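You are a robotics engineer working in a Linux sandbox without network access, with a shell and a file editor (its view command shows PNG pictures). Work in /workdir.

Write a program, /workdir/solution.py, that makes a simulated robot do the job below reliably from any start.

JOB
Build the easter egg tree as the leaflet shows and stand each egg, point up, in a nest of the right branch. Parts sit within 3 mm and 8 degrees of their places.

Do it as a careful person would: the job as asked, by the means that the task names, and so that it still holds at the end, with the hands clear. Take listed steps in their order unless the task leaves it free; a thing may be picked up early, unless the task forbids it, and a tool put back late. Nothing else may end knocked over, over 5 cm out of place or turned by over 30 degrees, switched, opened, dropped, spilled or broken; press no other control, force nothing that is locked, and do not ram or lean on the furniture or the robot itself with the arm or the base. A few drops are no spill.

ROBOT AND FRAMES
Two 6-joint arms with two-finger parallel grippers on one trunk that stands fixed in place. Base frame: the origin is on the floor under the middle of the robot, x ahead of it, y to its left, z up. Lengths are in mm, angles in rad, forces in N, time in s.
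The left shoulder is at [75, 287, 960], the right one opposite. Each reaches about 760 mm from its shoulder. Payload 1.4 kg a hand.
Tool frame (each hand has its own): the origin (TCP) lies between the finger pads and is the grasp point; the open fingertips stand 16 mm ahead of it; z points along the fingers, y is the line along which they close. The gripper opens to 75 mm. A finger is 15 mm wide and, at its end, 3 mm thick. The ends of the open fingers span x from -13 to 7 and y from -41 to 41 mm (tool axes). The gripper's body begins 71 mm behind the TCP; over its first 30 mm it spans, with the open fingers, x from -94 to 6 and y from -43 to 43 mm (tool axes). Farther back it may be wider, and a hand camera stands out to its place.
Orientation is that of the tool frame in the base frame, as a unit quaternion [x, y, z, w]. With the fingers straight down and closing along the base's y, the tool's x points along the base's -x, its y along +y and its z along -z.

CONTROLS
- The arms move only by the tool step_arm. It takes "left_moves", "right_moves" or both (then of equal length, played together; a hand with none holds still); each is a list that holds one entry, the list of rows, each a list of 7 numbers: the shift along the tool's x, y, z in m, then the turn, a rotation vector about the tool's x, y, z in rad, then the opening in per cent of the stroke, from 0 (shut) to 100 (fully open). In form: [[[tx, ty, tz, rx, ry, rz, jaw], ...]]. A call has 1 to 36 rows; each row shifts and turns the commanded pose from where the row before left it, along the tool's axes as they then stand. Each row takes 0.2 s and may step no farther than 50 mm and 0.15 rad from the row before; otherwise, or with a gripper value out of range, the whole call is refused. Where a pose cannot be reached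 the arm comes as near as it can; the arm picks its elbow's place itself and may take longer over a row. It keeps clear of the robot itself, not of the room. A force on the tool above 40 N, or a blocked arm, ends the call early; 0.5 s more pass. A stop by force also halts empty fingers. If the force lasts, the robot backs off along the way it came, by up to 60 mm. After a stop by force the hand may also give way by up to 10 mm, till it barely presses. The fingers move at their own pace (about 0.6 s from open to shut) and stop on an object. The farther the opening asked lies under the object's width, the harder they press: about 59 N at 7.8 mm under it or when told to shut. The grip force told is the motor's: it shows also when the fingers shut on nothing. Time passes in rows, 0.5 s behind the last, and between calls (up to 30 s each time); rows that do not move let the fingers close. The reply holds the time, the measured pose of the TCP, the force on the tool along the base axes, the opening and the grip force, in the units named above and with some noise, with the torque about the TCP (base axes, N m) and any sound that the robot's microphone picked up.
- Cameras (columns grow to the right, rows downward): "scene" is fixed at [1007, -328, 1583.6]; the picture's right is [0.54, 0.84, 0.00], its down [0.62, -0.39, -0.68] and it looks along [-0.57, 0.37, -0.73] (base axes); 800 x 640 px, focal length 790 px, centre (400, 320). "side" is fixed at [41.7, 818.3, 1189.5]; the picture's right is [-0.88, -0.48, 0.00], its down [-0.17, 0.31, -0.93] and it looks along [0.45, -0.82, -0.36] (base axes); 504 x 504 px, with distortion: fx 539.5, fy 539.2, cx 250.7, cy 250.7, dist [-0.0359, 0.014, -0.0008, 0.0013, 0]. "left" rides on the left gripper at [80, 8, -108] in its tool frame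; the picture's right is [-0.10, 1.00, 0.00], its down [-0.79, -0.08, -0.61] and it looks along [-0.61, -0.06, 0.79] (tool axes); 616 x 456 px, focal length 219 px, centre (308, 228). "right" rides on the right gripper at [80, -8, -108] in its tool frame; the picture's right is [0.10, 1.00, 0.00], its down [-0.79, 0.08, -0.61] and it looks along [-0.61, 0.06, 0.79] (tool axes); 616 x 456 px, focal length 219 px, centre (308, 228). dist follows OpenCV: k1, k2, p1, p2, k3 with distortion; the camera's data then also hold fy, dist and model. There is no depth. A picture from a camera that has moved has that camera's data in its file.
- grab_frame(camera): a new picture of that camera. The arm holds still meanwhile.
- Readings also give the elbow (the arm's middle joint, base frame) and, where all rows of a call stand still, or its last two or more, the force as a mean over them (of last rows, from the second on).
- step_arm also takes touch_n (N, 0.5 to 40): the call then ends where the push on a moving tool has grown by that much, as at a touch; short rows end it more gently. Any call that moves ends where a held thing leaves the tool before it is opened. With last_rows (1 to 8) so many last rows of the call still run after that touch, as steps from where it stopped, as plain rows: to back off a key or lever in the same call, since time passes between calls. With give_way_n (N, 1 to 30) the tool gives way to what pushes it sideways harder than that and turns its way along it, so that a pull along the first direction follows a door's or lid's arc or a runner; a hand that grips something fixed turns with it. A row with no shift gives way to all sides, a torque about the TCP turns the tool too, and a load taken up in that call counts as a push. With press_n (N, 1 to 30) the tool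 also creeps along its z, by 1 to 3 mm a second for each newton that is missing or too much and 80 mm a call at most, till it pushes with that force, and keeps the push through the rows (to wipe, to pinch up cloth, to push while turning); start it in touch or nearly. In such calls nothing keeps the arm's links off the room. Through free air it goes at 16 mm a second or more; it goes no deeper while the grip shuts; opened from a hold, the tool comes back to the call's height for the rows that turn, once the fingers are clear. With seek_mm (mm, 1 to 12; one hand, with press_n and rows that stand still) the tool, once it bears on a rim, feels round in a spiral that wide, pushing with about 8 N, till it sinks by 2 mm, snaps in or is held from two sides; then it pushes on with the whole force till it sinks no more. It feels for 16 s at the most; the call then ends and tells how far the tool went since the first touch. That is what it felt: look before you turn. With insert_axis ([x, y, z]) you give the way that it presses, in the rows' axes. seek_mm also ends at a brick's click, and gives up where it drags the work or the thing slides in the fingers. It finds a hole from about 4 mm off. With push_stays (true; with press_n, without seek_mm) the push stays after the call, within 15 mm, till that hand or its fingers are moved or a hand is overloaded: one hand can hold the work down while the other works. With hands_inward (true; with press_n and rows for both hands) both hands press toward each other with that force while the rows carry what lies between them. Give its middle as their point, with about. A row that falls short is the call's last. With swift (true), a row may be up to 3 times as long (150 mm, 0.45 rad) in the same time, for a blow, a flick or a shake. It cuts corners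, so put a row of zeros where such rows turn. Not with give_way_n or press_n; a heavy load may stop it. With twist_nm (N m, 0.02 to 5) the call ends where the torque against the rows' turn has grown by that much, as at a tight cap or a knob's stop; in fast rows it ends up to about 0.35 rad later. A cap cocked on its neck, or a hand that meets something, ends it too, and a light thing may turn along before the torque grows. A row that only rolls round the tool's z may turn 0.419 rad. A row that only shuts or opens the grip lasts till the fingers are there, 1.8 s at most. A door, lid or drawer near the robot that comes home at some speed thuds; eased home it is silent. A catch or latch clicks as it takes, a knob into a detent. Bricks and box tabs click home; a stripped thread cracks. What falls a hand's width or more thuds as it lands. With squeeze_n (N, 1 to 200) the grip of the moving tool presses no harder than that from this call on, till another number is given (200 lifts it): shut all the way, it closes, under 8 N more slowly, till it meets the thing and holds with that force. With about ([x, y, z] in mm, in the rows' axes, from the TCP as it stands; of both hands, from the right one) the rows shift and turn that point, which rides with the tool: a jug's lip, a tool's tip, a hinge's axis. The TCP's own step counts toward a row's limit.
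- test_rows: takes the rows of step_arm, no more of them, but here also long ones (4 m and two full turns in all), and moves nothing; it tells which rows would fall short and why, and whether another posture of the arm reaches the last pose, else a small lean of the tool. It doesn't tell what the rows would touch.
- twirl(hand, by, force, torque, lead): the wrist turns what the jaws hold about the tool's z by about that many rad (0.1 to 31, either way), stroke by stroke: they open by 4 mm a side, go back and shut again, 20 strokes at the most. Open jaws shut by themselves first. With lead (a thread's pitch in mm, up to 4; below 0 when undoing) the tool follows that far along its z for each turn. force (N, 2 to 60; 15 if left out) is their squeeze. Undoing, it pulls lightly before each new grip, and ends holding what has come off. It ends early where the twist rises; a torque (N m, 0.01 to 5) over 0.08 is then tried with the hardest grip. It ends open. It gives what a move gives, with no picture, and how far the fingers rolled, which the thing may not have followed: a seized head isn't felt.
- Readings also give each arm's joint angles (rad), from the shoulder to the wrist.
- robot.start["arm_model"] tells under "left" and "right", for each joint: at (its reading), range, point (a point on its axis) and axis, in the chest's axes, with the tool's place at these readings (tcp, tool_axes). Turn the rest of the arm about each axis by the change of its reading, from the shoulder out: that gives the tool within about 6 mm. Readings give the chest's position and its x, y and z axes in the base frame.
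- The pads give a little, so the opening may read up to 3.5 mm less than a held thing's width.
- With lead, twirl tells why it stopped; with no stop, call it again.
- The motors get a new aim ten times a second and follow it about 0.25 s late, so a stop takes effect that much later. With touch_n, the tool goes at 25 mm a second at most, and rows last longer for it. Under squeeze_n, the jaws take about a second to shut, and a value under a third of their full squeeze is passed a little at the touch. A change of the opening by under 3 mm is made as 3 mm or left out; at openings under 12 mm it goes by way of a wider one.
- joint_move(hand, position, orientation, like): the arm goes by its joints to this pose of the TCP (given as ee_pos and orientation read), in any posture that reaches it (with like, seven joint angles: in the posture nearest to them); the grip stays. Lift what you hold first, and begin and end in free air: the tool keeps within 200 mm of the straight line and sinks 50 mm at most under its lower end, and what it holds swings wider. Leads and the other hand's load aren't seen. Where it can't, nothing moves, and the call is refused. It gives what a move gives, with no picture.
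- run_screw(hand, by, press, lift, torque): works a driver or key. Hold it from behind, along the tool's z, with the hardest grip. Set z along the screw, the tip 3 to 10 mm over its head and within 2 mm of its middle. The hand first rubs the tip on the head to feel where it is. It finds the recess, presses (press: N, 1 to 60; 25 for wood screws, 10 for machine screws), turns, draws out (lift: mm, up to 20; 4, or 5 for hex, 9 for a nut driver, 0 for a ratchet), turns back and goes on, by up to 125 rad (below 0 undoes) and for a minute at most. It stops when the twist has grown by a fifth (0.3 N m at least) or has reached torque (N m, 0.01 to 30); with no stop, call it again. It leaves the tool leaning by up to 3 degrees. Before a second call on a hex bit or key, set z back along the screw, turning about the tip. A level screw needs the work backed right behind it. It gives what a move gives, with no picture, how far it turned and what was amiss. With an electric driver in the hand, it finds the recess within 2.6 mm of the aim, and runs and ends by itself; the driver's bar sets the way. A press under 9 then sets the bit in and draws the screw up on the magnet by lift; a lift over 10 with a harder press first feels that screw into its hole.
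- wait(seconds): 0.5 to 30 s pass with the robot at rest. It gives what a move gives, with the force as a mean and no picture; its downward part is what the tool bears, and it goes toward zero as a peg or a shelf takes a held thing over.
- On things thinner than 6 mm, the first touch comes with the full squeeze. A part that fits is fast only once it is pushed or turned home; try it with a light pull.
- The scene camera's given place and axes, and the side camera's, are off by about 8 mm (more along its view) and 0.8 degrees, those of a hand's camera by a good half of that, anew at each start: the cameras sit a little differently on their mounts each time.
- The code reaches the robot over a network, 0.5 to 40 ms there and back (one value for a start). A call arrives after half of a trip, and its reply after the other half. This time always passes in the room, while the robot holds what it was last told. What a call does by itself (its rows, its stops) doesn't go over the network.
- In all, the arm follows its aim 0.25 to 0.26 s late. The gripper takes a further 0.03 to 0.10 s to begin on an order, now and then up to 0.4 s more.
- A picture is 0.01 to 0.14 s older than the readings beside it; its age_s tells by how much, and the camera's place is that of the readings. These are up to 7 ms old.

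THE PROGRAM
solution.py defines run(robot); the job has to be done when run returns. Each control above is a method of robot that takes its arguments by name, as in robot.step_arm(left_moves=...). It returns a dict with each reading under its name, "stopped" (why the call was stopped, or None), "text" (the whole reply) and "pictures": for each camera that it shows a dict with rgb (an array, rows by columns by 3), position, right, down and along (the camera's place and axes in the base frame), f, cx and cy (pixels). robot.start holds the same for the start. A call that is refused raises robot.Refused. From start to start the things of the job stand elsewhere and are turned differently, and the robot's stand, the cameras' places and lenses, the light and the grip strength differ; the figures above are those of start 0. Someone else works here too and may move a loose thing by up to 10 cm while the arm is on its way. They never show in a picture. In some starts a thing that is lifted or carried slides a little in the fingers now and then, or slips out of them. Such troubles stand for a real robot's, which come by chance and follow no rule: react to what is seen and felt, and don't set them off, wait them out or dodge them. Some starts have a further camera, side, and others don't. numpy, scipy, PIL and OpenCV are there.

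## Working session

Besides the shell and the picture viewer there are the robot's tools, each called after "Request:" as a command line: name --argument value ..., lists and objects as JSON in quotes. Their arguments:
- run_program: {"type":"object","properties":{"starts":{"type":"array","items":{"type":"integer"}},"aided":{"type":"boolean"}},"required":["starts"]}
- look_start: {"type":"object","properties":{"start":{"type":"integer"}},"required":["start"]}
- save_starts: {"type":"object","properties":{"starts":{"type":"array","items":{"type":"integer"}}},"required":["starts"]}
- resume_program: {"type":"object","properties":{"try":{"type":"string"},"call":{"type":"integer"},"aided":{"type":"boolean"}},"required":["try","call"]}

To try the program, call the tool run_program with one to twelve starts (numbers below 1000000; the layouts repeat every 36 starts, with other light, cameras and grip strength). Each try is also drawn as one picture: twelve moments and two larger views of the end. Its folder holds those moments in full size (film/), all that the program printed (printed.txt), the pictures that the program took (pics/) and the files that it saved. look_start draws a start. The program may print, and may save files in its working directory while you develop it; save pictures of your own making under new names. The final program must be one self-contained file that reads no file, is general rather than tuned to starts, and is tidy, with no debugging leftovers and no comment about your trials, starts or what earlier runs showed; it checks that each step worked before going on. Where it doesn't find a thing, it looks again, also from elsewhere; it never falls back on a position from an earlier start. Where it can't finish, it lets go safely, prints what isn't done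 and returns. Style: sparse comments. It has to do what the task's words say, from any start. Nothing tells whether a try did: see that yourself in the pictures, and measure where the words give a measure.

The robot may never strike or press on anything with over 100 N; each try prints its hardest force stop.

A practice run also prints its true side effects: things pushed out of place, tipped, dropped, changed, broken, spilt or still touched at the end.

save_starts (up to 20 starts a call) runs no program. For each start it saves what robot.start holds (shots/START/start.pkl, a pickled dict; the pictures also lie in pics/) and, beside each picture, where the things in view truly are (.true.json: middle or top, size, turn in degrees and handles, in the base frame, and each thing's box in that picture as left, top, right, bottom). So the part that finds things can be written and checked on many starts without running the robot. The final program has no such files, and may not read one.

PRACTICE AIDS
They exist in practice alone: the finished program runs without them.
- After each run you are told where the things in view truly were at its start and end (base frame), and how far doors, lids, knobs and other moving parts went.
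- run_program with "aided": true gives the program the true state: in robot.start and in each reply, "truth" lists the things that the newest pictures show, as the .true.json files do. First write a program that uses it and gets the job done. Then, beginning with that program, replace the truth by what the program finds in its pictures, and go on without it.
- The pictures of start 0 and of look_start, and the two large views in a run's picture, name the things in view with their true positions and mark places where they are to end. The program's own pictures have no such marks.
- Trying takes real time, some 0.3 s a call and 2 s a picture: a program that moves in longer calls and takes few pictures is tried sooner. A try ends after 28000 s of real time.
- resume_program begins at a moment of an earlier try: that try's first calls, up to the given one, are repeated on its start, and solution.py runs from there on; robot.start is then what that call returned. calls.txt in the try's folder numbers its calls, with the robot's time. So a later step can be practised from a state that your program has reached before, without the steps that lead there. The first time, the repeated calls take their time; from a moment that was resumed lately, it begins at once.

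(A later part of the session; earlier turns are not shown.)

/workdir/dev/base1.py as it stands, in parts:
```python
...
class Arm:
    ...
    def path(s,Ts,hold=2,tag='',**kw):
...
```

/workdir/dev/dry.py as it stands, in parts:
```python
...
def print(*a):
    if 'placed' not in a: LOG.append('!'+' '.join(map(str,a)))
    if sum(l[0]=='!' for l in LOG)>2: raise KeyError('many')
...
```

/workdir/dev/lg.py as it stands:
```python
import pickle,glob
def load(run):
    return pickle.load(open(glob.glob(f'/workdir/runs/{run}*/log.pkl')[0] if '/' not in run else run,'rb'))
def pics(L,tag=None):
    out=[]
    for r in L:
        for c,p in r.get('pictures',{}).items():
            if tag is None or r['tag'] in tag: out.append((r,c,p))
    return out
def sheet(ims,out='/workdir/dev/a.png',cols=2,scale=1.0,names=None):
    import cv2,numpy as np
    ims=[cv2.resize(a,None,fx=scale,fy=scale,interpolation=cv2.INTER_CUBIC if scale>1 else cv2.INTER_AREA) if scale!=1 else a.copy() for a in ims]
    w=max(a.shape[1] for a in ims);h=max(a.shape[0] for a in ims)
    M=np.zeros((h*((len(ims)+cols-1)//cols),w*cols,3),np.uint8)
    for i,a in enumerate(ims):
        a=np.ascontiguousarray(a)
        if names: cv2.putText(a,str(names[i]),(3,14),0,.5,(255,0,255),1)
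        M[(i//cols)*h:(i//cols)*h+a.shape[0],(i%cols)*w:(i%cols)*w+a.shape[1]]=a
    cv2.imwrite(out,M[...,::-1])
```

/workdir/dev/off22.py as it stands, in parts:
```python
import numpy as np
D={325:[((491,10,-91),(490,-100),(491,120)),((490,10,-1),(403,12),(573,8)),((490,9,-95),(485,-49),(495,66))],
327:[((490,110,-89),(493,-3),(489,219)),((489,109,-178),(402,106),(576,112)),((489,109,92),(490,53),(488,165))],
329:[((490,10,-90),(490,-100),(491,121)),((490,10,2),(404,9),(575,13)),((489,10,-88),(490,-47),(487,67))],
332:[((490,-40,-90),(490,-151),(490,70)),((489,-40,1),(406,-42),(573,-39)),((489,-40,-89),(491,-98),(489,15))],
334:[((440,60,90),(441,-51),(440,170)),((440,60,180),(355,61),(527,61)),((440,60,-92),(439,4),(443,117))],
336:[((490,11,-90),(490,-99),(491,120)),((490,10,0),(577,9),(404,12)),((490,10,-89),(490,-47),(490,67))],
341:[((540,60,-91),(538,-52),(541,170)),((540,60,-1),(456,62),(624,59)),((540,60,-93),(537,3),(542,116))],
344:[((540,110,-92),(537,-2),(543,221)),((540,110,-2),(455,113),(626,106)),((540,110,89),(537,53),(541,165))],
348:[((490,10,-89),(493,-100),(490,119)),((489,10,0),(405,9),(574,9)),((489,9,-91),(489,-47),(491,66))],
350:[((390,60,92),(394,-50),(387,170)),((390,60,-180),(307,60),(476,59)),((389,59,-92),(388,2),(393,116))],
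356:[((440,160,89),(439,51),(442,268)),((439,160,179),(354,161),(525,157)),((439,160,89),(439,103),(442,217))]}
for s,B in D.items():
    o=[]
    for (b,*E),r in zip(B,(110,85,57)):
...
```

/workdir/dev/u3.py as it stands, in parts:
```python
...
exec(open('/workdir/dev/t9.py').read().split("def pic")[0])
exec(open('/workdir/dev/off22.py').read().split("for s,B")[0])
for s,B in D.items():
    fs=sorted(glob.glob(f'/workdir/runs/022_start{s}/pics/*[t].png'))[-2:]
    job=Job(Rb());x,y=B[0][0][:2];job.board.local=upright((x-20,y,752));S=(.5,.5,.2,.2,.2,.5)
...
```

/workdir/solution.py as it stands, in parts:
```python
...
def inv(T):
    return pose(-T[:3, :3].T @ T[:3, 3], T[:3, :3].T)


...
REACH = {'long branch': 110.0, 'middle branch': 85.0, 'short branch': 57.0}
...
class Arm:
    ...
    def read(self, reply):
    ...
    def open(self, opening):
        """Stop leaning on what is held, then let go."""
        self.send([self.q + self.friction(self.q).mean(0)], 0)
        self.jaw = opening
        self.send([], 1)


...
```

Request:
run_program --starts '[360,362,364,367,369,373,374,378,381,385,389,395]'

```text
start 360: the program ran to its end; ended at 935 s after 509 calls; force stops 0; side effects: none; picture: runs/024_start360/film.png
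truly, at the start (base frame, mm): trunk piece middle [317.0, -25.0, 783.0], turned 142.0 degrees; long branch middle [520.0, 285.0, 760.0], turned -90.0 degrees; red easter egg middle [520.0, -115.0, 779.0], turned -90.0 degrees; red easter egg middle [440.0, -115.0, 779.0], turned -90.0 degrees; trunk piece middle [340.0, -127.0, 783.0], turned -90.0 degrees; middle branch middle [440.0, 285.0, 760.0], turned -90.0 degrees; blue easter egg middle [520.0, -190.0, 779.0], turned -90.0 degrees; blue easter egg middle [440.0, -190.0, 779.0], turned -90.0 degrees; trunk piece middle [340.0, -189.0, 783.0], turned -90.0 degrees; short branch middle [360.0, 285.0, 760.0], turned -90.0 degrees; yellow easter egg middle [520.0, -265.0, 779.0], turned -90.0 degrees; yellow easter egg middle [440.0, -265.0, 779.0], turned -90.0 degrees; wooden bird middle [340.0, -260.0, 782.0], turned -90.0 degrees; egg tree foot middle [440.0, 60.0, 773.0], turned -90.0 degrees; pale work board middle [420.0, 60.0, 750.0], turned -90.0 degrees
truly, at the end (base frame, mm): trunk piece middle [440.0, 60.0, 809.0], turned -179.0 degrees; long branch middle [440.0, 60.0, 820.0], turned 90.0 degrees; red easter egg middle [438.0, -50.0, 845.0], turned -80.0 degrees; red easter egg middle [439.0, 170.0, 845.0], turned 140.0 degrees; trunk piece middle [440.0, 60.0, 855.0], turned -92.0 degrees; middle branch middle [439.0, 60.0, 866.0], turned 178.0 degrees; blue easter egg middle [357.0, 62.0, 891.0], turned -112.0 degrees; blue easter egg middle [524.0, 56.0, 891.0], turned -127.0 degrees; trunk piece middle [439.0, 60.0, 901.0], turned -91.0 degrees; short branch middle [440.0, 59.0, 912.0], turned -91.0 degrees; yellow easter egg middle [439.0, 2.0, 937.0], turned -49.0 degrees; yellow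 easter egg middle [441.0, 116.0, 937.0], turned -126.0 degrees; wooden bird middle [439.0, 59.0, 945.0], turned -91.0 degrees
the left arm stopped: stopped in row 8 (left hand): the held thing left the tool; the commanded pose is now the measured one

start 362: the program ran to its end; ended at 956 s after 531 calls; force stops 0; side effects: none; picture: runs/024_start362/film.png
truly, at the start (base frame, mm): trunk piece middle [291.0, 6.0, 783.0], turned 87.0 degrees; long branch middle [520.0, 285.0, 760.0], turned -90.0 degrees; red easter egg middle [520.0, -115.0, 779.0], turned -90.0 degrees; red easter egg middle [440.0, -115.0, 779.0], turned -90.0 degrees; trunk piece middle [340.0, -127.0, 783.0], turned -90.0 degrees; middle branch middle [440.0, 285.0, 760.0], turned -90.0 degrees; blue easter egg middle [520.0, -190.0, 779.0], turned -90.0 degrees; blue easter egg middle [440.0, -190.0, 779.0], turned -90.0 degrees; trunk piece middle [340.0, -189.0, 783.0], turned -90.0 degrees; short branch middle [320.0, 274.0, 760.0], turned 29.0 degrees; yellow easter egg middle [520.0, -265.0, 779.0], turned -90.0 degrees; yellow easter egg middle [440.0, -265.0, 779.0], turned -90.0 degrees; wooden bird middle [370.0, -376.0, 752.0], turned 85.0 degrees; egg tree foot middle [440.0, 60.0, 773.0], turned -90.0 degrees; pale work board middle [420.0, 60.0, 750.0], turned -90.0 degrees
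truly, at the end (base frame, mm): trunk piece middle [440.0, 60.0, 809.0], turned 90.0 degrees; long branch middle [440.0, 60.0, 820.0], turned 89.0 degrees; red easter egg middle [439.0, -50.0, 845.0], turned -75.0 degrees; red easter egg middle [444.0, 170.0, 845.0], turned 162.0 degrees; trunk piece middle [440.0, 60.0, 855.0], turned -91.0 degrees; middle branch middle [440.0, 60.0, 866.0], turned 179.0 degrees; blue easter egg middle [355.0, 63.0, 891.0], turned -116.0 degrees; blue easter egg middle [524.0, 58.0, 891.0], turned -123.0 degrees; trunk piece middle [439.0, 60.0, 901.0], turned -91.0 degrees; short branch middle [440.0, 59.0, 912.0], turned 87.0 degrees; yellow easter egg middle [437.0, 2.0, 937.0], turned -68.0 degrees; yellow easter egg middle [443.0, 115.0, 937.0], turned -79.0 degrees; wooden bird middle [439.0, 59.0, 945.0], turned -91.0 degrees

start 364: the program ran to its end; ended at 1278 s after 715 calls; force stops 0; side effects: none; picture: runs/024_start364/film.png
truly, at the start (base frame, mm): trunk piece middle [327.0, -74.0, 754.0], turned 73.0 degrees; long branch middle [620.0, 285.0, 760.0], turned -90.0 degrees; red easter egg middle [620.0, -115.0, 779.0], turned -90.0 degrees; red easter egg middle [540.0, -115.0, 779.0], turned -90.0 degrees; trunk piece middle [440.0, -127.0, 783.0], turned -90.0 degrees; middle branch middle [540.0, 285.0, 760.0], turned -90.0 degrees; blue easter egg middle [620.0, -190.0, 779.0], turned -90.0 degrees; blue easter egg middle [540.0, -190.0, 779.0], turned -90.0 degrees; trunk piece middle [498.0, -359.0, 753.0], turned 96.0 degrees; short branch middle [460.0, 285.0, 760.0], turned -90.0 degrees; yellow easter egg middle [620.0, -265.0, 779.0], turned -90.0 degrees; yellow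 easter egg middle [540.0, -265.0, 779.0], turned -90.0 degrees; wooden bird middle [440.0, -260.0, 782.0], turned -90.0 degrees; pale work board middle [520.0, 60.0, 750.0], turned -90.0 degrees; egg tree foot middle [540.0, 60.0, 773.0], turned -90.0 degrees
truly, at the end (base frame, mm): trunk piece middle [540.0, 60.0, 855.0], turned -178.0 degrees; long branch middle [540.0, 60.0, 820.0], turned -88.0 degrees; red easter egg middle [545.0, -49.0, 845.0], turned -26.0 degrees; red easter egg middle [535.0, 169.0, 845.0], turned -137.0 degrees; trunk piece middle [540.0, 60.0, 809.0], turned -89.0 degrees; middle branch middle [539.0, 60.0, 866.0], turned 2.0 degrees; blue easter egg middle [456.0, 56.0, 891.0], turned -72.0 degrees; blue easter egg middle [625.0, 64.0, 891.0], turned 171.0 degrees; trunk piece middle [539.0, 60.0, 901.0], turned 2.0 degrees; short branch middle [540.0, 60.0, 912.0], turned -88.0 degrees; yellow easter egg middle [542.0, 4.0, 937.0], turned -69.0 degrees; yellow easter egg middle [537.0, 117.0, 937.0], turned -67.0 degrees; wooden bird middle [540.0, 60.0, 945.0], turned -88.0 degrees
truly, parts that move: brown mailer right front ear turns from 90 (shut) to 0 (open) degrees: -0 at the start, -0 to -0 on the way, -0 at the end; brown mailer front wall turns from 90 (shut) to 0 (open) degrees: 0 at the start, 0 to 0 on the way, 0 at the end

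start 367: the program ran to its end; ended at 1324 s after 742 calls; force stops 0; side effects: none; picture: runs/024_start367/film.png
truly, at the start (base frame, mm): trunk piece middle [390.0, -65.0, 783.0], turned -90.0 degrees; long branch middle [570.0, 285.0, 760.0], turned -90.0 degrees; red easter egg middle [570.0, -115.0, 779.0], turned -90.0 degrees; red easter egg middle [490.0, -115.0, 779.0], turned -90.0 degrees; trunk piece middle [390.0, -127.0, 783.0], turned -90.0 degrees; middle branch middle [490.0, 285.0, 760.0], turned -90.0 degrees; blue easter egg middle [570.0, -190.0, 779.0], turned -90.0 degrees; blue easter egg middle [490.0, -190.0, 779.0], turned -90.0 degrees; trunk piece middle [390.0, -189.0, 783.0], turned -90.0 degrees; short branch middle [410.0, 285.0, 760.0], turned -90.0 degrees; yellow easter egg middle [570.0, -265.0, 779.0], turned -90.0 degrees; yellow easter egg middle [490.0, -265.0, 779.0], turned -90.0 degrees; wooden bird middle [462.0, -365.0, 752.0], turned -93.0 degrees; egg tree foot middle [490.0, 60.0, 773.0], turned -90.0 degrees; pale work board middle [470.0, 60.0, 750.0], turned -90.0 degrees
truly, at the end (base frame, mm): trunk piece middle [490.0, 60.0, 809.0], turned -90.0 degrees; long branch middle [490.0, 60.0, 820.0], turned -90.0 degrees; red easter egg middle [491.0, -52.0, 845.0], turned -57.0 degrees; red easter egg middle [493.0, 171.0, 845.0], turned 147.0 degrees; trunk piece middle [490.0, 60.0, 855.0], turned -91.0 degrees; middle branch middle [490.0, 60.0, 866.0], turned -1.0 degrees; blue easter egg middle [406.0, 62.0, 891.0], turned -106.0 degrees; blue easter egg middle [574.0, 60.0, 891.0], turned -121.0 degrees; trunk piece middle [490.0, 60.0, 901.0], turned -88.0 degrees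; short branch middle [490.0, 60.0, 912.0], turned -89.0 degrees; yellow easter egg middle [489.0, 4.0, 937.0], turned -66.0 degrees; yellow easter egg middle [490.0, 115.0, 937.0], turned 168.0 degrees; wooden bird middle [490.0, 60.0, 945.0], turned -89.0 degrees
the long branch is not where it was

start 369: the program ran to its end; ended at 973 s after 528 calls; force stops 0; side effects: none; picture: runs/024_start369/film.png
truly, at the start (base frame, mm): trunk piece middle [339.0, 28.0, 783.0], turned -44.0 degrees; long branch middle [570.0, 335.0, 760.0], turned -90.0 degrees; red easter egg middle [570.0, -65.0, 779.0], turned -90.0 degrees; red easter egg middle [490.0, -65.0, 779.0], turned -90.0 degrees; trunk piece middle [390.0, -77.0, 783.0], turned -90.0 degrees; middle branch middle [490.0, 335.0, 760.0], turned -90.0 degrees; blue easter egg middle [570.0, -140.0, 779.0], turned -90.0 degrees; blue easter egg middle [490.0, -140.0, 779.0], turned -90.0 degrees; trunk piece middle [310.0, -318.0, 754.0], turned -170.0 degrees; short branch middle [410.0, 335.0, 760.0], turned -90.0 degrees; yellow easter egg middle [570.0, -215.0, 779.0], turned -90.0 degrees; yellow easter egg middle [490.0, -215.0, 779.0], turned -90.0 degrees; wooden bird middle [390.0, -210.0, 782.0], turned -90.0 degrees; egg tree foot middle [490.0, 110.0, 773.0], turned -90.0 degrees; pale work board middle [470.0, 110.0, 750.0], turned -90.0 degrees
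truly, at the end (base frame, mm): trunk piece middle [490.0, 110.0, 809.0], turned -2.0 degrees; long branch middle [491.0, 111.0, 820.0], turned 88.0 degrees; red easter egg middle [487.0, 0.0, 845.0], turned -71.0 degrees; red easter egg middle [495.0, 221.0, 845.0], turned -165.0 degrees; trunk piece middle [490.0, 111.0, 855.0], turned -92.0 degrees; middle branch middle [490.0, 110.0, 866.0], turned 178.0 degrees; blue easter egg middle [405.0, 112.0, 891.0], turned -102.0 degrees; blue easter egg middle [577.0, 108.0, 891.0], turned -123.0 degrees; trunk piece middle [490.0, 110.0, 901.0], turned -92.0 degrees; short branch middle [490.0, 110.0, 912.0], turned 89.0 degrees; yellow easter egg middle [489.0, 53.0, 937.0], turned -75.0 degrees; yellow easter egg middle [492.0, 166.0, 937.0], turned -67.0 degrees; wooden bird middle [490.0, 110.0, 945.0], turned -92.0 degrees

start 373: the program ran to its end; ended at 1126 s after 655 calls; force stops 0; side effects: none; picture: runs/024_start373/film.png
truly, at the start (base frame, mm): trunk piece middle [285.0, -38.0, 783.0], turned -52.0 degrees; long branch middle [520.0, 235.0, 760.0], turned -90.0 degrees; red easter egg middle [520.0, -165.0, 779.0], turned -90.0 degrees; red easter egg middle [440.0, -165.0, 779.0], turned -90.0 degrees; trunk piece middle [359.0, -421.0, 753.0], turned -173.0 degrees; middle branch middle [440.0, 235.0, 760.0], turned -90.0 degrees; blue easter egg middle [520.0, -240.0, 779.0], turned -90.0 degrees; blue easter egg middle [440.0, -240.0, 779.0], turned -90.0 degrees; trunk piece middle [467.0, -410.0, 754.0], turned -180.0 degrees; short branch middle [360.0, 235.0, 760.0], turned -90.0 degrees; yellow easter egg middle [520.0, -315.0, 779.0], turned -90.0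 degrees; yellow easter egg middle [440.0, -315.0, 779.0], turned -90.0 degrees; wooden bird middle [340.0, -310.0, 782.0], turned -90.0 degrees; egg tree foot middle [440.0, 10.0, 773.0], turned -90.0 degrees; pale work board middle [420.0, 10.0, 750.0], turned -90.0 degrees
truly, at the end (base frame, mm): trunk piece middle [440.0, 10.0, 809.0], turned -90.0 degrees; long branch middle [440.0, 11.0, 820.0], turned 90.0 degrees; red easter egg middle [441.0, -99.0, 845.0], turned -71.0 degrees; red easter egg middle [442.0, 120.0, 845.0], turned -142.0 degrees; trunk piece middle [440.0, 10.0, 901.0], turned 0.0 degrees; middle branch middle [440.0, 10.0, 866.0], turned 180.0 degrees; blue easter egg middle [355.0, 11.0, 891.0], turned -115.0 degrees; blue easter egg middle [526.0, 9.0, 891.0], turned 177.0 degrees; trunk piece middle [440.0, 11.0, 855.0], turned 0.0 degrees; short branch middle [440.0, 10.0, 912.0], turned -89.0 degrees; yellow easter egg middle [441.0, -46.0, 937.0], turned -51.0 degrees; yellow easter egg middle [439.0, 68.0, 937.0], turned -108.0 degrees; wooden bird middle [440.0, 10.0, 945.0], turned -90.0 degrees
truly, parts that move: brown mailer front wall turns from 90 (shut) to 0 (open) degrees: 0 at the start, 0 to 0 on the way, 0 at the end; brown mailer right front ear turns from 90 (shut) to 0 (open) degrees: -0 at the start, -0 to -0 on the way, -0 at the end; brown mailer right outer wall turns from 90 (shut) to 0 (open) degrees: 0 at the start, 0 to 0 on the way, 0 at the end; brown mailer right wall top turns from 90 (shut) to 0 (open) degrees: 0 at the start, 0 to 0 on the way, 0 at the end

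start 374: the program ran to its end; ended at 1030 s after 562 calls; force stops 0; side effects: none; picture: runs/024_start374/film.png
truly, at the start (base frame, mm): trunk piece middle [417.0, -101.0, 783.0], turned -25.0 degrees; long branch middle [620.0, 185.0, 760.0], turned -90.0 degrees; red easter egg middle [620.0, -215.0, 779.0], turned -90.0 degrees; red easter egg middle [540.0, -215.0, 779.0], turned -90.0 degrees; trunk piece middle [440.0, -227.0, 783.0], turned -90.0 degrees; middle branch middle [540.0, 185.0, 760.0], turned -90.0 degrees; blue easter egg middle [620.0, -290.0, 779.0], turned -90.0 degrees; blue easter egg middle [540.0, -290.0, 779.0], turned -90.0 degrees; trunk piece middle [583.0, -130.0, 783.0], turned 161.0 degrees; short branch middle [460.0, 185.0, 760.0], turned -90.0 degrees; yellow easter egg middle [620.0, -365.0, 779.0], turned -90.0 degrees; yellow easter egg middle [540.0, -365.0, 779.0], turned -90.0 degrees; wooden bird middle [440.0, -360.0, 782.0], turned -90.0 degrees; pale work board middle [520.0, -40.0, 750.0], turned -90.0 degrees; egg tree foot middle [540.0, -40.0, 773.0], turned -90.0 degrees
truly, at the end (base frame, mm): trunk piece middle [540.0, -40.0, 855.0], turned -1.0 degrees; long branch middle [540.0, -40.0, 820.0], turned -91.0 degrees; red easter egg middle [538.0, -152.0, 845.0], turned 3.0 degrees; red easter egg middle [541.0, 68.0, 845.0], turned -127.0 degrees; trunk piece middle [539.0, -40.0, 901.0], turned -91.0 degrees; middle branch middle [539.0, -40.0, 866.0], turned -1.0 degrees; blue easter egg middle [455.0, -38.0, 891.0], turned -73.0 degrees; blue easter egg middle [623.0, -43.0, 891.0], turned 151.0 degrees; trunk piece middle [540.0, -40.0, 809.0], turned 179.0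 degrees; short branch middle [539.0, -41.0, 912.0], turned -91.0 degrees; yellow easter egg middle [539.0, -97.0, 937.0], turned -62.0 degrees; yellow easter egg middle [539.0, 17.0, 937.0], turned -94.0 degrees; wooden bird middle [539.0, -41.0, 945.0], turned -91.0 degrees
truly, parts that move: brown mailer left outer wall turns from 90 (shut) to 0 (open) degrees: 0 at the start, 0 to 0 on the way, 0 at the end

start 378: the program ran to its end; ended at 1025 s after 553 calls; force stops 0; side effects: none; picture: runs/024_start378/film.png
truly, at the start (base frame, mm): trunk piece middle [420.0, 14.0, 783.0], turned -14.0 degrees; long branch middle [620.0, 335.0, 760.0], turned -90.0 degrees; red easter egg middle [620.0, -65.0, 779.0], turned -90.0 degrees; red easter egg middle [540.0, -65.0, 779.0], turned -90.0 degrees; trunk piece middle [440.0, -77.0, 783.0], turned -90.0 degrees; middle branch middle [540.0, 335.0, 760.0], turned -90.0 degrees; blue easter egg middle [620.0, -140.0, 779.0], turned -90.0 degrees; blue easter egg middle [540.0, -140.0, 779.0], turned -90.0 degrees; trunk piece middle [440.0, -139.0, 783.0], turned -90.0 degrees; short branch middle [416.0, 326.0, 760.0], turned -145.0 degrees; yellow easter egg middle [620.0, -215.0, 779.0], turned -90.0 degrees; yellow easter egg middle [540.0, -215.0, 779.0], turned -90.0 degrees; wooden bird middle [440.0, -210.0, 782.0], turned -90.0 degrees; pale work board middle [520.0, 110.0, 750.0], turned -90.0 degrees; egg tree foot middle [540.0, 110.0, 773.0], turned -90.0 degrees
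truly, at the end (base frame, mm): trunk piece middle [540.0, 110.0, 809.0], turned -1.0 degrees; long branch middle [540.0, 110.0, 820.0], turned -91.0 degrees; red easter egg middle [540.0, -1.0, 845.0], turned -44.0 degrees; red easter egg middle [542.0, 220.0, 845.0], turned -166.0 degrees; trunk piece middle [540.0, 110.0, 855.0], turned -91.0 degrees; middle branch middle [540.0, 110.0, 866.0], turned -2.0 degrees; blue easter egg middle [454.0, 113.0, 891.0], turned -46.0 degrees; blue easter egg middle [623.0, 107.0, 891.0], turned -162.0 degrees; trunk piece middle [540.0, 110.0, 901.0], turned -91.0 degrees; short branch middle [540.0, 109.0, 912.0], turned 89.0 degrees; yellow easter egg middle [539.0, 52.0, 937.0], turned -70.0 degrees; yellow easter egg middle [541.0, 167.0, 937.0], turned -75.0 degrees; wooden bird middle [540.0, 110.0, 945.0], turned -91.0 degrees
truly, parts that move: brown mailer left outer wall turns from 90 (shut) to 0 (open) degrees: 0 at the start, 0 to 0 on the way, 0 at the end
the left arm stopped: stopped in row 6 (left hand): the held thing left the tool; the commanded pose is now the measured one

start 381: the program ran to its end; ended at 988 s after 547 calls; force stops 0; side effects: none; picture: runs/024_start381/film.png
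truly, at the start (base frame, mm): trunk piece middle [298.0, -262.0, 753.0], turned -88.0 degrees; long branch middle [520.0, 385.0, 760.0], turned -90.0 degrees; red easter egg middle [520.0, -15.0, 779.0], turned -90.0 degrees; red easter egg middle [440.0, -15.0, 779.0], turned -90.0 degrees; trunk piece middle [340.0, -27.0, 783.0], turned -90.0 degrees; middle branch middle [440.0, 385.0, 760.0], turned -90.0 degrees; blue easter egg middle [520.0, -90.0, 779.0], turned -90.0 degrees; blue easter egg middle [440.0, -90.0, 779.0], turned -90.0 degrees; trunk piece middle [340.0, -89.0, 783.0], turned -90.0 degrees; short branch middle [360.0, 385.0, 760.0], turned -90.0 degrees; yellow easter egg middle [520.0, -165.0, 779.0], turned -90.0 degrees; yellow easter egg middle [440.0, -165.0, 779.0], turned -90.0 degrees; wooden bird middle [340.0, -160.0, 782.0], turned -90.0 degrees; egg tree foot middle [440.0, 160.0, 773.0], turned -90.0 degrees; pale work board middle [420.0, 160.0, 750.0], turned -90.0 degrees; egg tree leaflet middle [708.0, 240.0, 873.0], turned -91.0 degrees
truly, at the end (base frame, mm): trunk piece middle [440.0, 159.0, 901.0], turned -88.0 degrees; long branch middle [440.0, 159.0, 820.0], turned -89.0 degrees; red easter egg middle [442.0, 47.0, 845.0], turned -115.0 degrees; red easter egg middle [440.0, 269.0, 845.0], turned 121.0 degrees; trunk piece middle [440.0, 160.0, 809.0], turned -90.0 degrees; middle branch middle [440.0, 159.0, 866.0], turned 3.0 degrees; blue easter egg middle [356.0, 156.0, 891.0], turned -96.0 degrees; blue easter egg middle [526.0, 163.0, 891.0], turned 162.0 degrees; trunk piece middle [440.0, 160.0, 855.0], turned -88.0 degrees; short branch middle [440.0, 159.0, 912.0], turned 91.0 degrees; yellow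 easter egg middle [440.0, 104.0, 937.0], turned -75.0 degrees; yellow easter egg middle [438.0, 217.0, 937.0], turned -65.0 degrees; wooden bird middle [440.0, 159.0, 945.0], turned -88.0 degrees; egg tree foot middle [440.0, 160.0, 773.0], turned -90.0 degrees; pale work board middle [420.0, 160.0, 750.0], turned -90.0 degrees

start 385: the program ran to its end; ended at 1122 s after 592 calls; force stops 0; side effects: none; picture: runs/024_start385/film.png
truly, at the start (base frame, mm): trunk piece middle [403.0, -3.0, 783.0], turned 120.0 degrees; long branch middle [620.0, 285.0, 760.0], turned -90.0 degrees; red easter egg middle [620.0, -115.0, 779.0], turned -90.0 degrees; red easter egg middle [540.0, -115.0, 779.0], turned -90.0 degrees; trunk piece middle [440.0, -127.0, 783.0], turned -90.0 degrees; middle branch middle [540.0, 285.0, 760.0], turned -90.0 degrees; blue easter egg middle [620.0, -190.0, 779.0], turned -90.0 degrees; blue easter egg middle [540.0, -190.0, 779.0], turned -90.0 degrees; trunk piece middle [440.0, -189.0, 783.0], turned -90.0 degrees; short branch middle [460.0, 285.0, 760.0], turned -90.0 degrees; yellow easter egg middle [620.0, -265.0, 779.0], turned -90.0 degrees; yellow easter egg middle [540.0, -265.0, 779.0], turned -90.0 degrees; wooden bird middle [440.0, -260.0, 782.0], turned -90.0 degrees; pale work board middle [520.0, 60.0, 750.0], turned -90.0 degrees; egg tree foot middle [540.0, 60.0, 773.0], turned -90.0 degrees
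truly, at the end (base frame, mm): trunk piece middle [540.0, 60.0, 809.0], turned -179.0 degrees; long branch middle [540.0, 60.0, 820.0], turned -89.0 degrees; red easter egg middle [542.0, -52.0, 845.0], turned -38.0 degrees; red easter egg middle [539.0, 170.0, 845.0], turned -122.0 degrees; trunk piece middle [539.0, 60.0, 855.0], turned -89.0 degrees; middle branch middle [539.0, 60.0, 866.0], turned 1.0 degrees; blue easter egg middle [455.0, 59.0, 891.0], turned -62.0 degrees; blue easter egg middle [624.0, 60.0, 891.0], turned -167.0 degrees; trunk piece middle [539.0, 60.0, 901.0], turned -90.0 degrees; short branch middle [539.0, 60.0, 912.0], turned -92.0 degrees; yellow easter egg middle [538.0, 3.0, 937.0], turned -71.0 degrees; yellow easter egg middle [540.0, 117.0, 937.0], turned -50.0 degrees; wooden bird middle [539.0, 60.0, 945.0], turned -89.0 degrees
truly, parts that move: brown mailer front wall turns from 90 (shut) to 0 (open) degrees: 0 at the start, 0 to 0 on the way, 0 at the end; brown mailer right front ear turns from 90 (shut) to 0 (open) degrees: -0 at the start, -0 to -0 on the way, -0 at the end
the long branch is not where it was

start 389: the program ran to its end; ended at 1046 s after 584 calls; force stops 0; side effects: none; picture: runs/024_start389/film.png
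truly, at the start (base frame, mm): trunk piece middle [359.0, -133.0, 783.0], turned -71.0 degrees; long branch middle [570.0, 185.0, 760.0], turned -90.0 degrees; red easter egg middle [570.0, -215.0, 779.0], turned -90.0 degrees; red easter egg middle [490.0, -215.0, 779.0], turned -90.0 degrees; trunk piece middle [539.0, -135.0, 783.0], turned -134.0 degrees; middle branch middle [490.0, 185.0, 760.0], turned -90.0 degrees; blue easter egg middle [570.0, -290.0, 779.0], turned -90.0 degrees; blue easter egg middle [490.0, -290.0, 779.0], turned -90.0 degrees; trunk piece middle [390.0, -289.0, 783.0], turned -90.0 degrees; short branch middle [376.0, 188.0, 760.0], turned 130.0 degrees; yellow easter egg middle [570.0, -365.0, 779.0], turned -90.0 degrees; yellow easter egg middle [490.0, -365.0, 779.0], turned -90.0 degrees; wooden bird middle [390.0, -360.0, 782.0], turned -90.0 degrees; pale work board middle [470.0, -40.0, 750.0], turned -90.0 degrees; egg tree foot middle [490.0, -40.0, 773.0], turned -90.0 degrees
truly, at the end (base frame, mm): trunk piece middle [490.0, -40.0, 855.0], turned -89.0 degrees; long branch middle [490.0, -40.0, 820.0], turned -90.0 degrees; red easter egg middle [492.0, -149.0, 845.0], turned -57.0 degrees; red easter egg middle [492.0, 69.0, 845.0], turned -137.0 degrees; trunk piece middle [490.0, -40.0, 809.0], turned -90.0 degrees; middle branch middle [489.0, -40.0, 866.0], turned 2.0 degrees; blue easter egg middle [404.0, -43.0, 891.0], turned -102.0 degrees; blue easter egg middle [574.0, -39.0, 891.0], turned -114.0 degrees; trunk piece middle [489.0, -41.0, 901.0], turned -89.0 degrees; short branch middle [489.0, -41.0, 912.0], turned 91.0 degrees; yellow easter egg middle [491.0, -98.0, 937.0], turned -60.0 degrees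; yellow easter egg middle [491.0, 15.0, 937.0], turned -94.0 degrees; wooden bird middle [489.0, -41.0, 945.0], turned -89.0 degrees
truly, parts that move: brown mailer right inner wall turns from 90 (shut) to 0 (open) degrees: 0 at the start, 0 to 0 on the way, 0 at the end

start 395: the program ran to its end; ended at 980 s after 533 calls; force stops 0; side effects: none; picture: runs/024_start395/film.png
truly, at the start (base frame, mm): trunk piece middle [290.0, -115.0, 783.0], turned -90.0 degrees; long branch middle [470.0, 235.0, 760.0], turned -90.0 degrees; red easter egg middle [470.0, -165.0, 779.0], turned -90.0 degrees; red easter egg middle [390.0, -165.0, 779.0], turned -90.0 degrees; trunk piece middle [257.0, -70.0, 783.0], turned 57.0 degrees; middle branch middle [390.0, 235.0, 760.0], turned -90.0 degrees; blue easter egg middle [470.0, -240.0, 779.0], turned -90.0 degrees; blue easter egg middle [390.0, -240.0, 779.0], turned -90.0 degrees; trunk piece middle [411.0, -406.0, 754.0], turned -7.0 degrees; short branch middle [310.0, 235.0, 760.0], turned -90.0 degrees; yellow easter egg middle [470.0, -315.0, 779.0], turned -90.0 degrees; yellow easter egg middle [390.0, -315.0, 779.0], turned -90.0 degrees; wooden bird middle [290.0, -310.0, 782.0], turned -90.0 degrees; egg tree foot middle [390.0, 10.0, 773.0], turned -90.0 degrees; pale work board middle [370.0, 10.0, 750.0], turned -90.0 degrees
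truly, at the end (base frame, mm): trunk piece middle [389.0, 10.0, 855.0], turned -89.0 degrees; long branch middle [390.0, 10.0, 820.0], turned 90.0 degrees; red easter egg middle [391.0, 119.0, 845.0], turned -156.0 degrees; red easter egg middle [390.0, -100.0, 845.0], turned -85.0 degrees; trunk piece middle [390.0, 10.0, 809.0], turned 1.0 degrees; middle branch middle [390.0, 10.0, 866.0], turned -180.0 degrees; blue easter egg middle [305.0, 10.0, 891.0], turned -110.0 degrees; blue easter egg middle [474.0, 9.0, 891.0], turned -140.0 degrees; trunk piece middle [389.0, 10.0, 901.0], turned 90.0 degrees; short branch middle [389.0, 10.0, 912.0], turned -90.0 degrees; yellow easter egg middle [390.0, -47.0, 937.0], turned -37.0 degrees; yellow easter egg middle [390.0, 67.0, 937.0], turned -8.0 degrees; wooden bird middle [389.0, 10.0, 945.0], turned -90.0 degrees
truly, parts that move: brown mailer right front ear turns from 90 (shut) to 0 (open) degrees: -0 at the start, -0 to -0 on the way, -0 at the end; brown mailer right outer wall turns from 90 (shut) to 0 (open) degrees: 0 at the start, 0 to 0 on the way, 0 at the end; brown mailer right wall top turns from 90 (shut) to 0 (open) degrees: 0 at the start, 0 to 0 on the way, 0 at the end
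the left arm stopped: stopped in row 7 (left hand): the held thing left the tool; the commanded pose is now the measured one
```

```bash
cd /workdir && export OMP_NUM_THREADS=1; cmp solution.py runs/024_start360/solution.py && echo same-as-run
python3 - <<'E'
s=open('/workdir/dev/off22.py').read()
D='''import numpy as np
D={360:[((440,60,90),(438,-50),(439,170)),((439,60,178),(357,62),(524,56)),((440,59,-91),(439,2),(441,116))],
362:[((440,60,89),(439,-50),(444,170)),((440,60,179),(355,63),(524,58)),((440,59,87),(437,2),(443,115))],
364:[((540,60,-88),(545,-49),(535,169)),((539,60,2),(456,56),(625,64)),((540,60,-88),(542,4),(537,117))],
367:[((490,60,-90),(491,-52),(493,171)),((490,60,-1),(406,62),(574,60)),((490,60,-89),(489,4),(490,115))],
369:[((491,111,88),(487,0),(495,221)),((490,110,178),(405,112),(577,108)),((490,110,89),(489,53),(492,166))],
373:[((440,11,90),(441,-99),(442,120)),((440,10,180),(355,11),(526,9)),((440,10,-89),(441,-46),(439,68))],
374:[((540,-40,-91),(538,-152),(541,68)),((539,-40,-1),(455,-38),(623,-43)),((539,-41,-91),(539,-97),(539,17))],
378:[((540,110,-91),(540,-1),(542,220)),((540,110,-2),(454,113),(623,107)),((540,109,89),(539,52),(541,167))],
381:[((440,159,-89),(442,47),(440,269)),((440,159,3),(356,156),(526,163)),((440,159,91),(440,104),(438,217))],
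385:[((540,60,-89),(542,-52),(539,170)),((539,60,1),(455,59),(624,60)),((539,60,-92),(538,3),(540,117))],
389:[((490,-40,-90),(492,-149),(492,69)),((489,-40,2),(404,-43),(574,-39)),((489,-41,91),(491,-98),(491,15))],
395:[((390,10,90),(391,119),(390,-100)),((390,10,-180),(305,10),(474,9)),((389,10,-90),(390,-47),(390,67))]}
'''
open('/workdir/dev/off24.py','w').write(D+'for s,B'+s.split('for s,B')[1])
u=open('/workdir/dev/u3.py').read().replace('off22','off24').replace('022_start','024_start').replace('s==327','s==367').replace('eggs[0]','eggs[1]')
u=u.replace("    out=[]\n","""    fine=[min(np.linalg.norm((inv(job.parts[4+i//2].T)@e.T)[:2,3]-(k*REACH[job.parts[4+i//2].kind],0)) for k in(1,-1)) for i,e in enumerate(eggs)];print('   offsets in pictures',np.round(fine,1))
    out=[]
""")
open('/workdir/dev/u4.py','w').write(u)
E
python3 dev/off24.py; timeout 500 python3 dev/u4.py
python3 - <<'E'
import sys,cv2,glob;sys.path.insert(0,'/workdir/dev')
from lg import sheet
S=[360,362,364,367,369,373,374,378,381,385,389,395]
sheet([cv2.imread(sorted(glob.glob(f'/workdir/runs/024_start{s}/film/*.png'))[-1])[...,::-1] for s in S],cols=4,scale=0.5,names=S)
E
grep -n -i -E "open\(|pickle|truth|dbg|TODO|start [0-9]|trial|/workdir" solution.py | head
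```

```text
same-as-run
360 [2.  1.  3.1 1.  0.  0. ]
362 [0.9 2.1 1.5 1.1 0.1 0.9]
364 [1.5 1.5 2.2 1.5 1.  1. ]
367 [2.2 3.2 1.1 1.8 2.2 2.2]
369 [1.1 0.2 1.  2.3 0.  1.4]
373 [1.  2.2 1.  1.4 1.  1. ]
374 [2.  2.2 1.1 1.8 1.4 1.4]
378 [2.2 0.1 1.1 1.9 0.  1. ]
381 [2.  1.9 1.7 1.2 2.2 1.4]
385 [2.  0.9 1.1 1.5 1.  1. ]
389 [2.2 2.2 0.1 2.  1.  3.2]
395 [1.4 0.  0.  1.4 1.  1. ]
   offsets in pictures [2.4 0.5 2.1 1.5 0.2 0.2]
360 2 views; egg lean by paint: ['2', '0', '1', '-', '-', '1']
   offsets in pictures [0.2 2.1 1.3 0.6 0.3 1.3]
362 2 views; egg lean by paint: ['1', '1', '0', '-', '1', '1']
   offsets in pictures [0.9 0.8 1.6 1.  0.7 1.2]
364 2 views; egg lean by paint: ['2', '2', '0', '-', '1', '1']
   offsets in pictures [2.7 2.4 1.3 1.8 2.1 1.9]
367 2 views; egg lean by paint: ['1', '2', '1', '-', '0', '0']
   offsets in pictures [1.  0.8 1.5 2.  0.4 1.4]
369 2 views; egg lean by paint: ['1', '1', '1', '-', '1', '1']
   offsets in pictures [1.  1.3 0.8 1.4 1.  0.8]
373 2 views; egg lean by paint: ['0', '2', '1', '-', '1', '1']
   offsets in pictures [1.9 1.8 1.3 2.  1.1 1.6]
374 2 views; egg lean by paint: ['1', '2', '2', '-', '0', '1']
   offsets in pictures [1.3 1.4 1.3 2.  1.  0.6]
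378 2 views; egg lean by paint: ['2', '1', '1', '-', '0', '1']
   offsets in pictures [2.5 0.8 1.7 1.2 1.8 1.3]
381 2 views; egg lean by paint: ['1', '1', '1', '-', '1', '1']
   offsets in pictures [2.4 1.  1.2 1.3 1.  0.6]
385 2 views; egg lean by paint: ['1', '0', '0', '-', '2', '1']
   offsets in pictures [1.1 1.7 0.5 1.9 0.8 2.5]
389 2 views; egg lean by paint: ['1', '2', '1', '-', '2', '1']
   offsets in pictures [1.4 0.4 0.5 1.  0.7 0.9]
395 2 views; egg lean by paint: ['0', '-', '3', '1', '1', '1']
972:    """One arm: its readings, a running estimate of how they differ from the truth, and its moves."""
1171:    def open(self, opening):
1860:            arm.open(opening)
2059:        arm.open(arm.opening + SLACK)
2084:            arm.open(arm.opening + SLACK)
2098:                arm.open(STROKE)
```

View /workdir/dev/a.png

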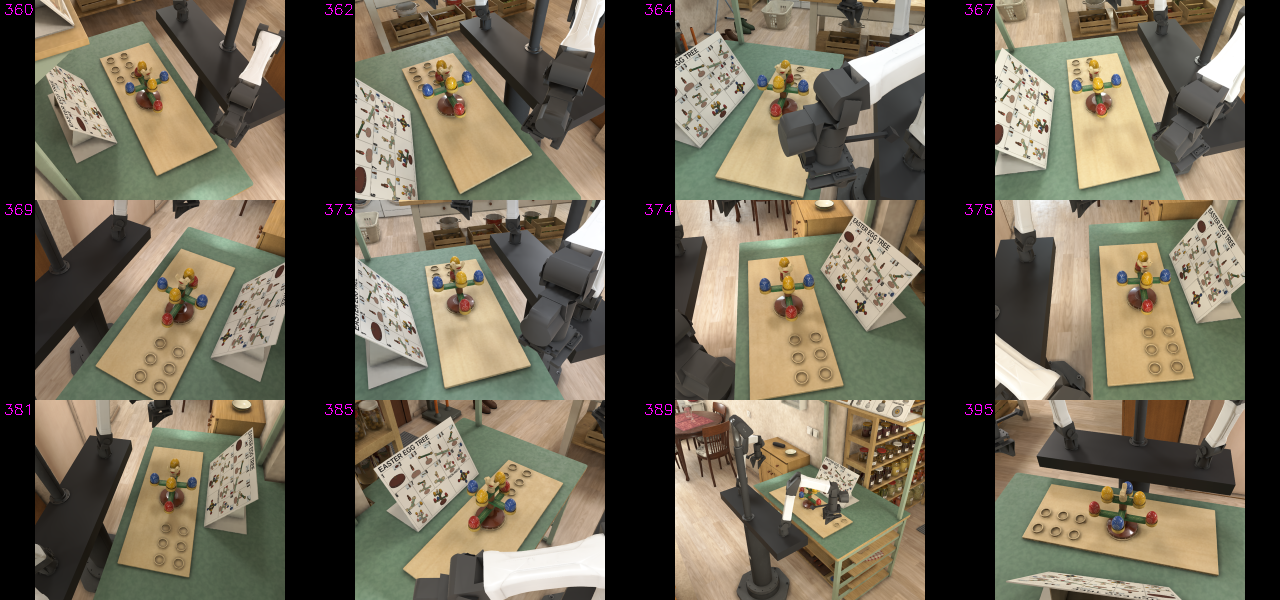

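View /workdir/runs/024_start367/film.png

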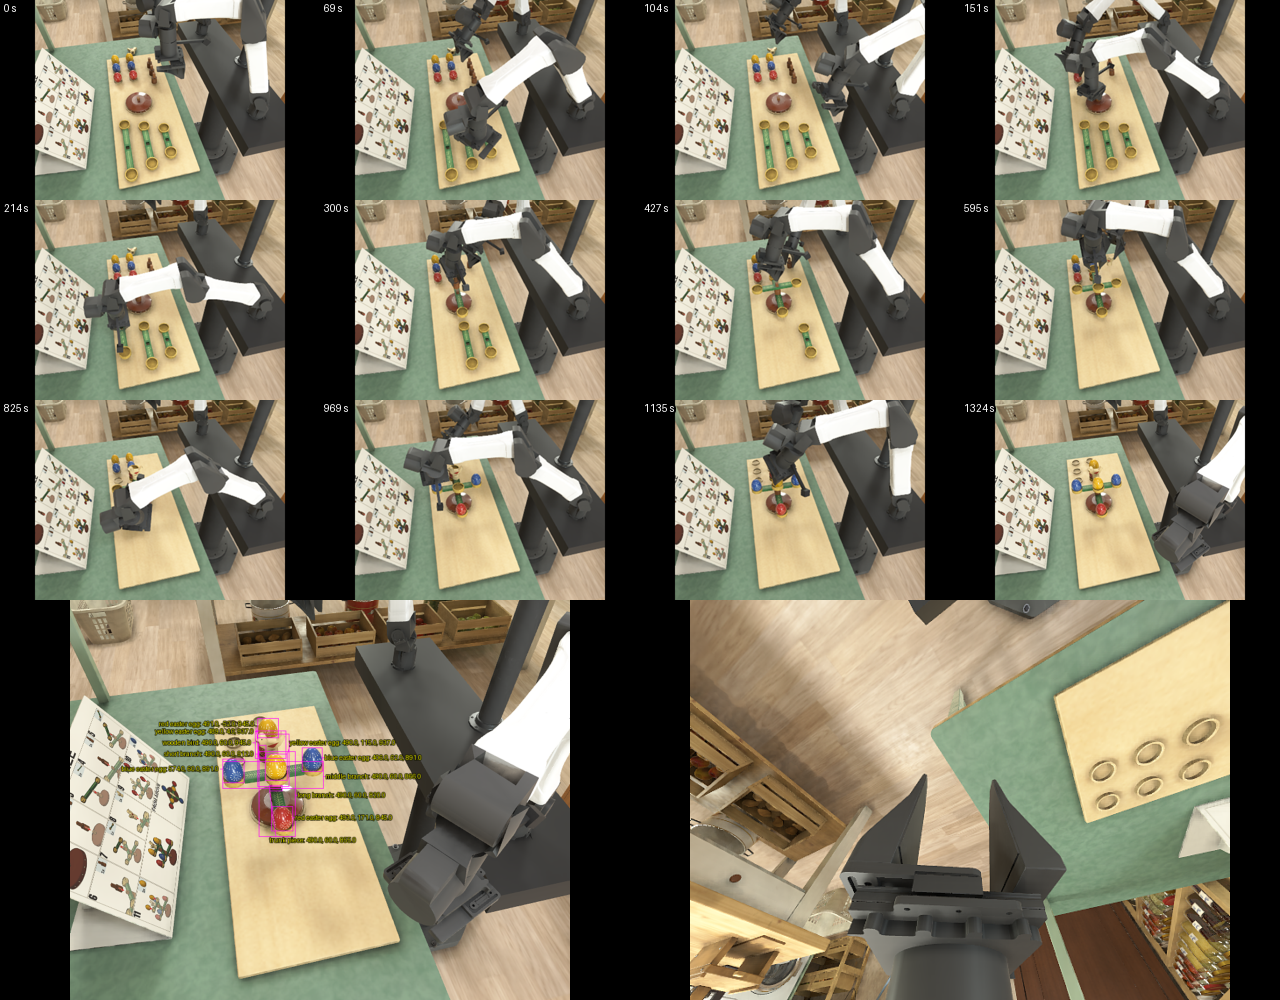

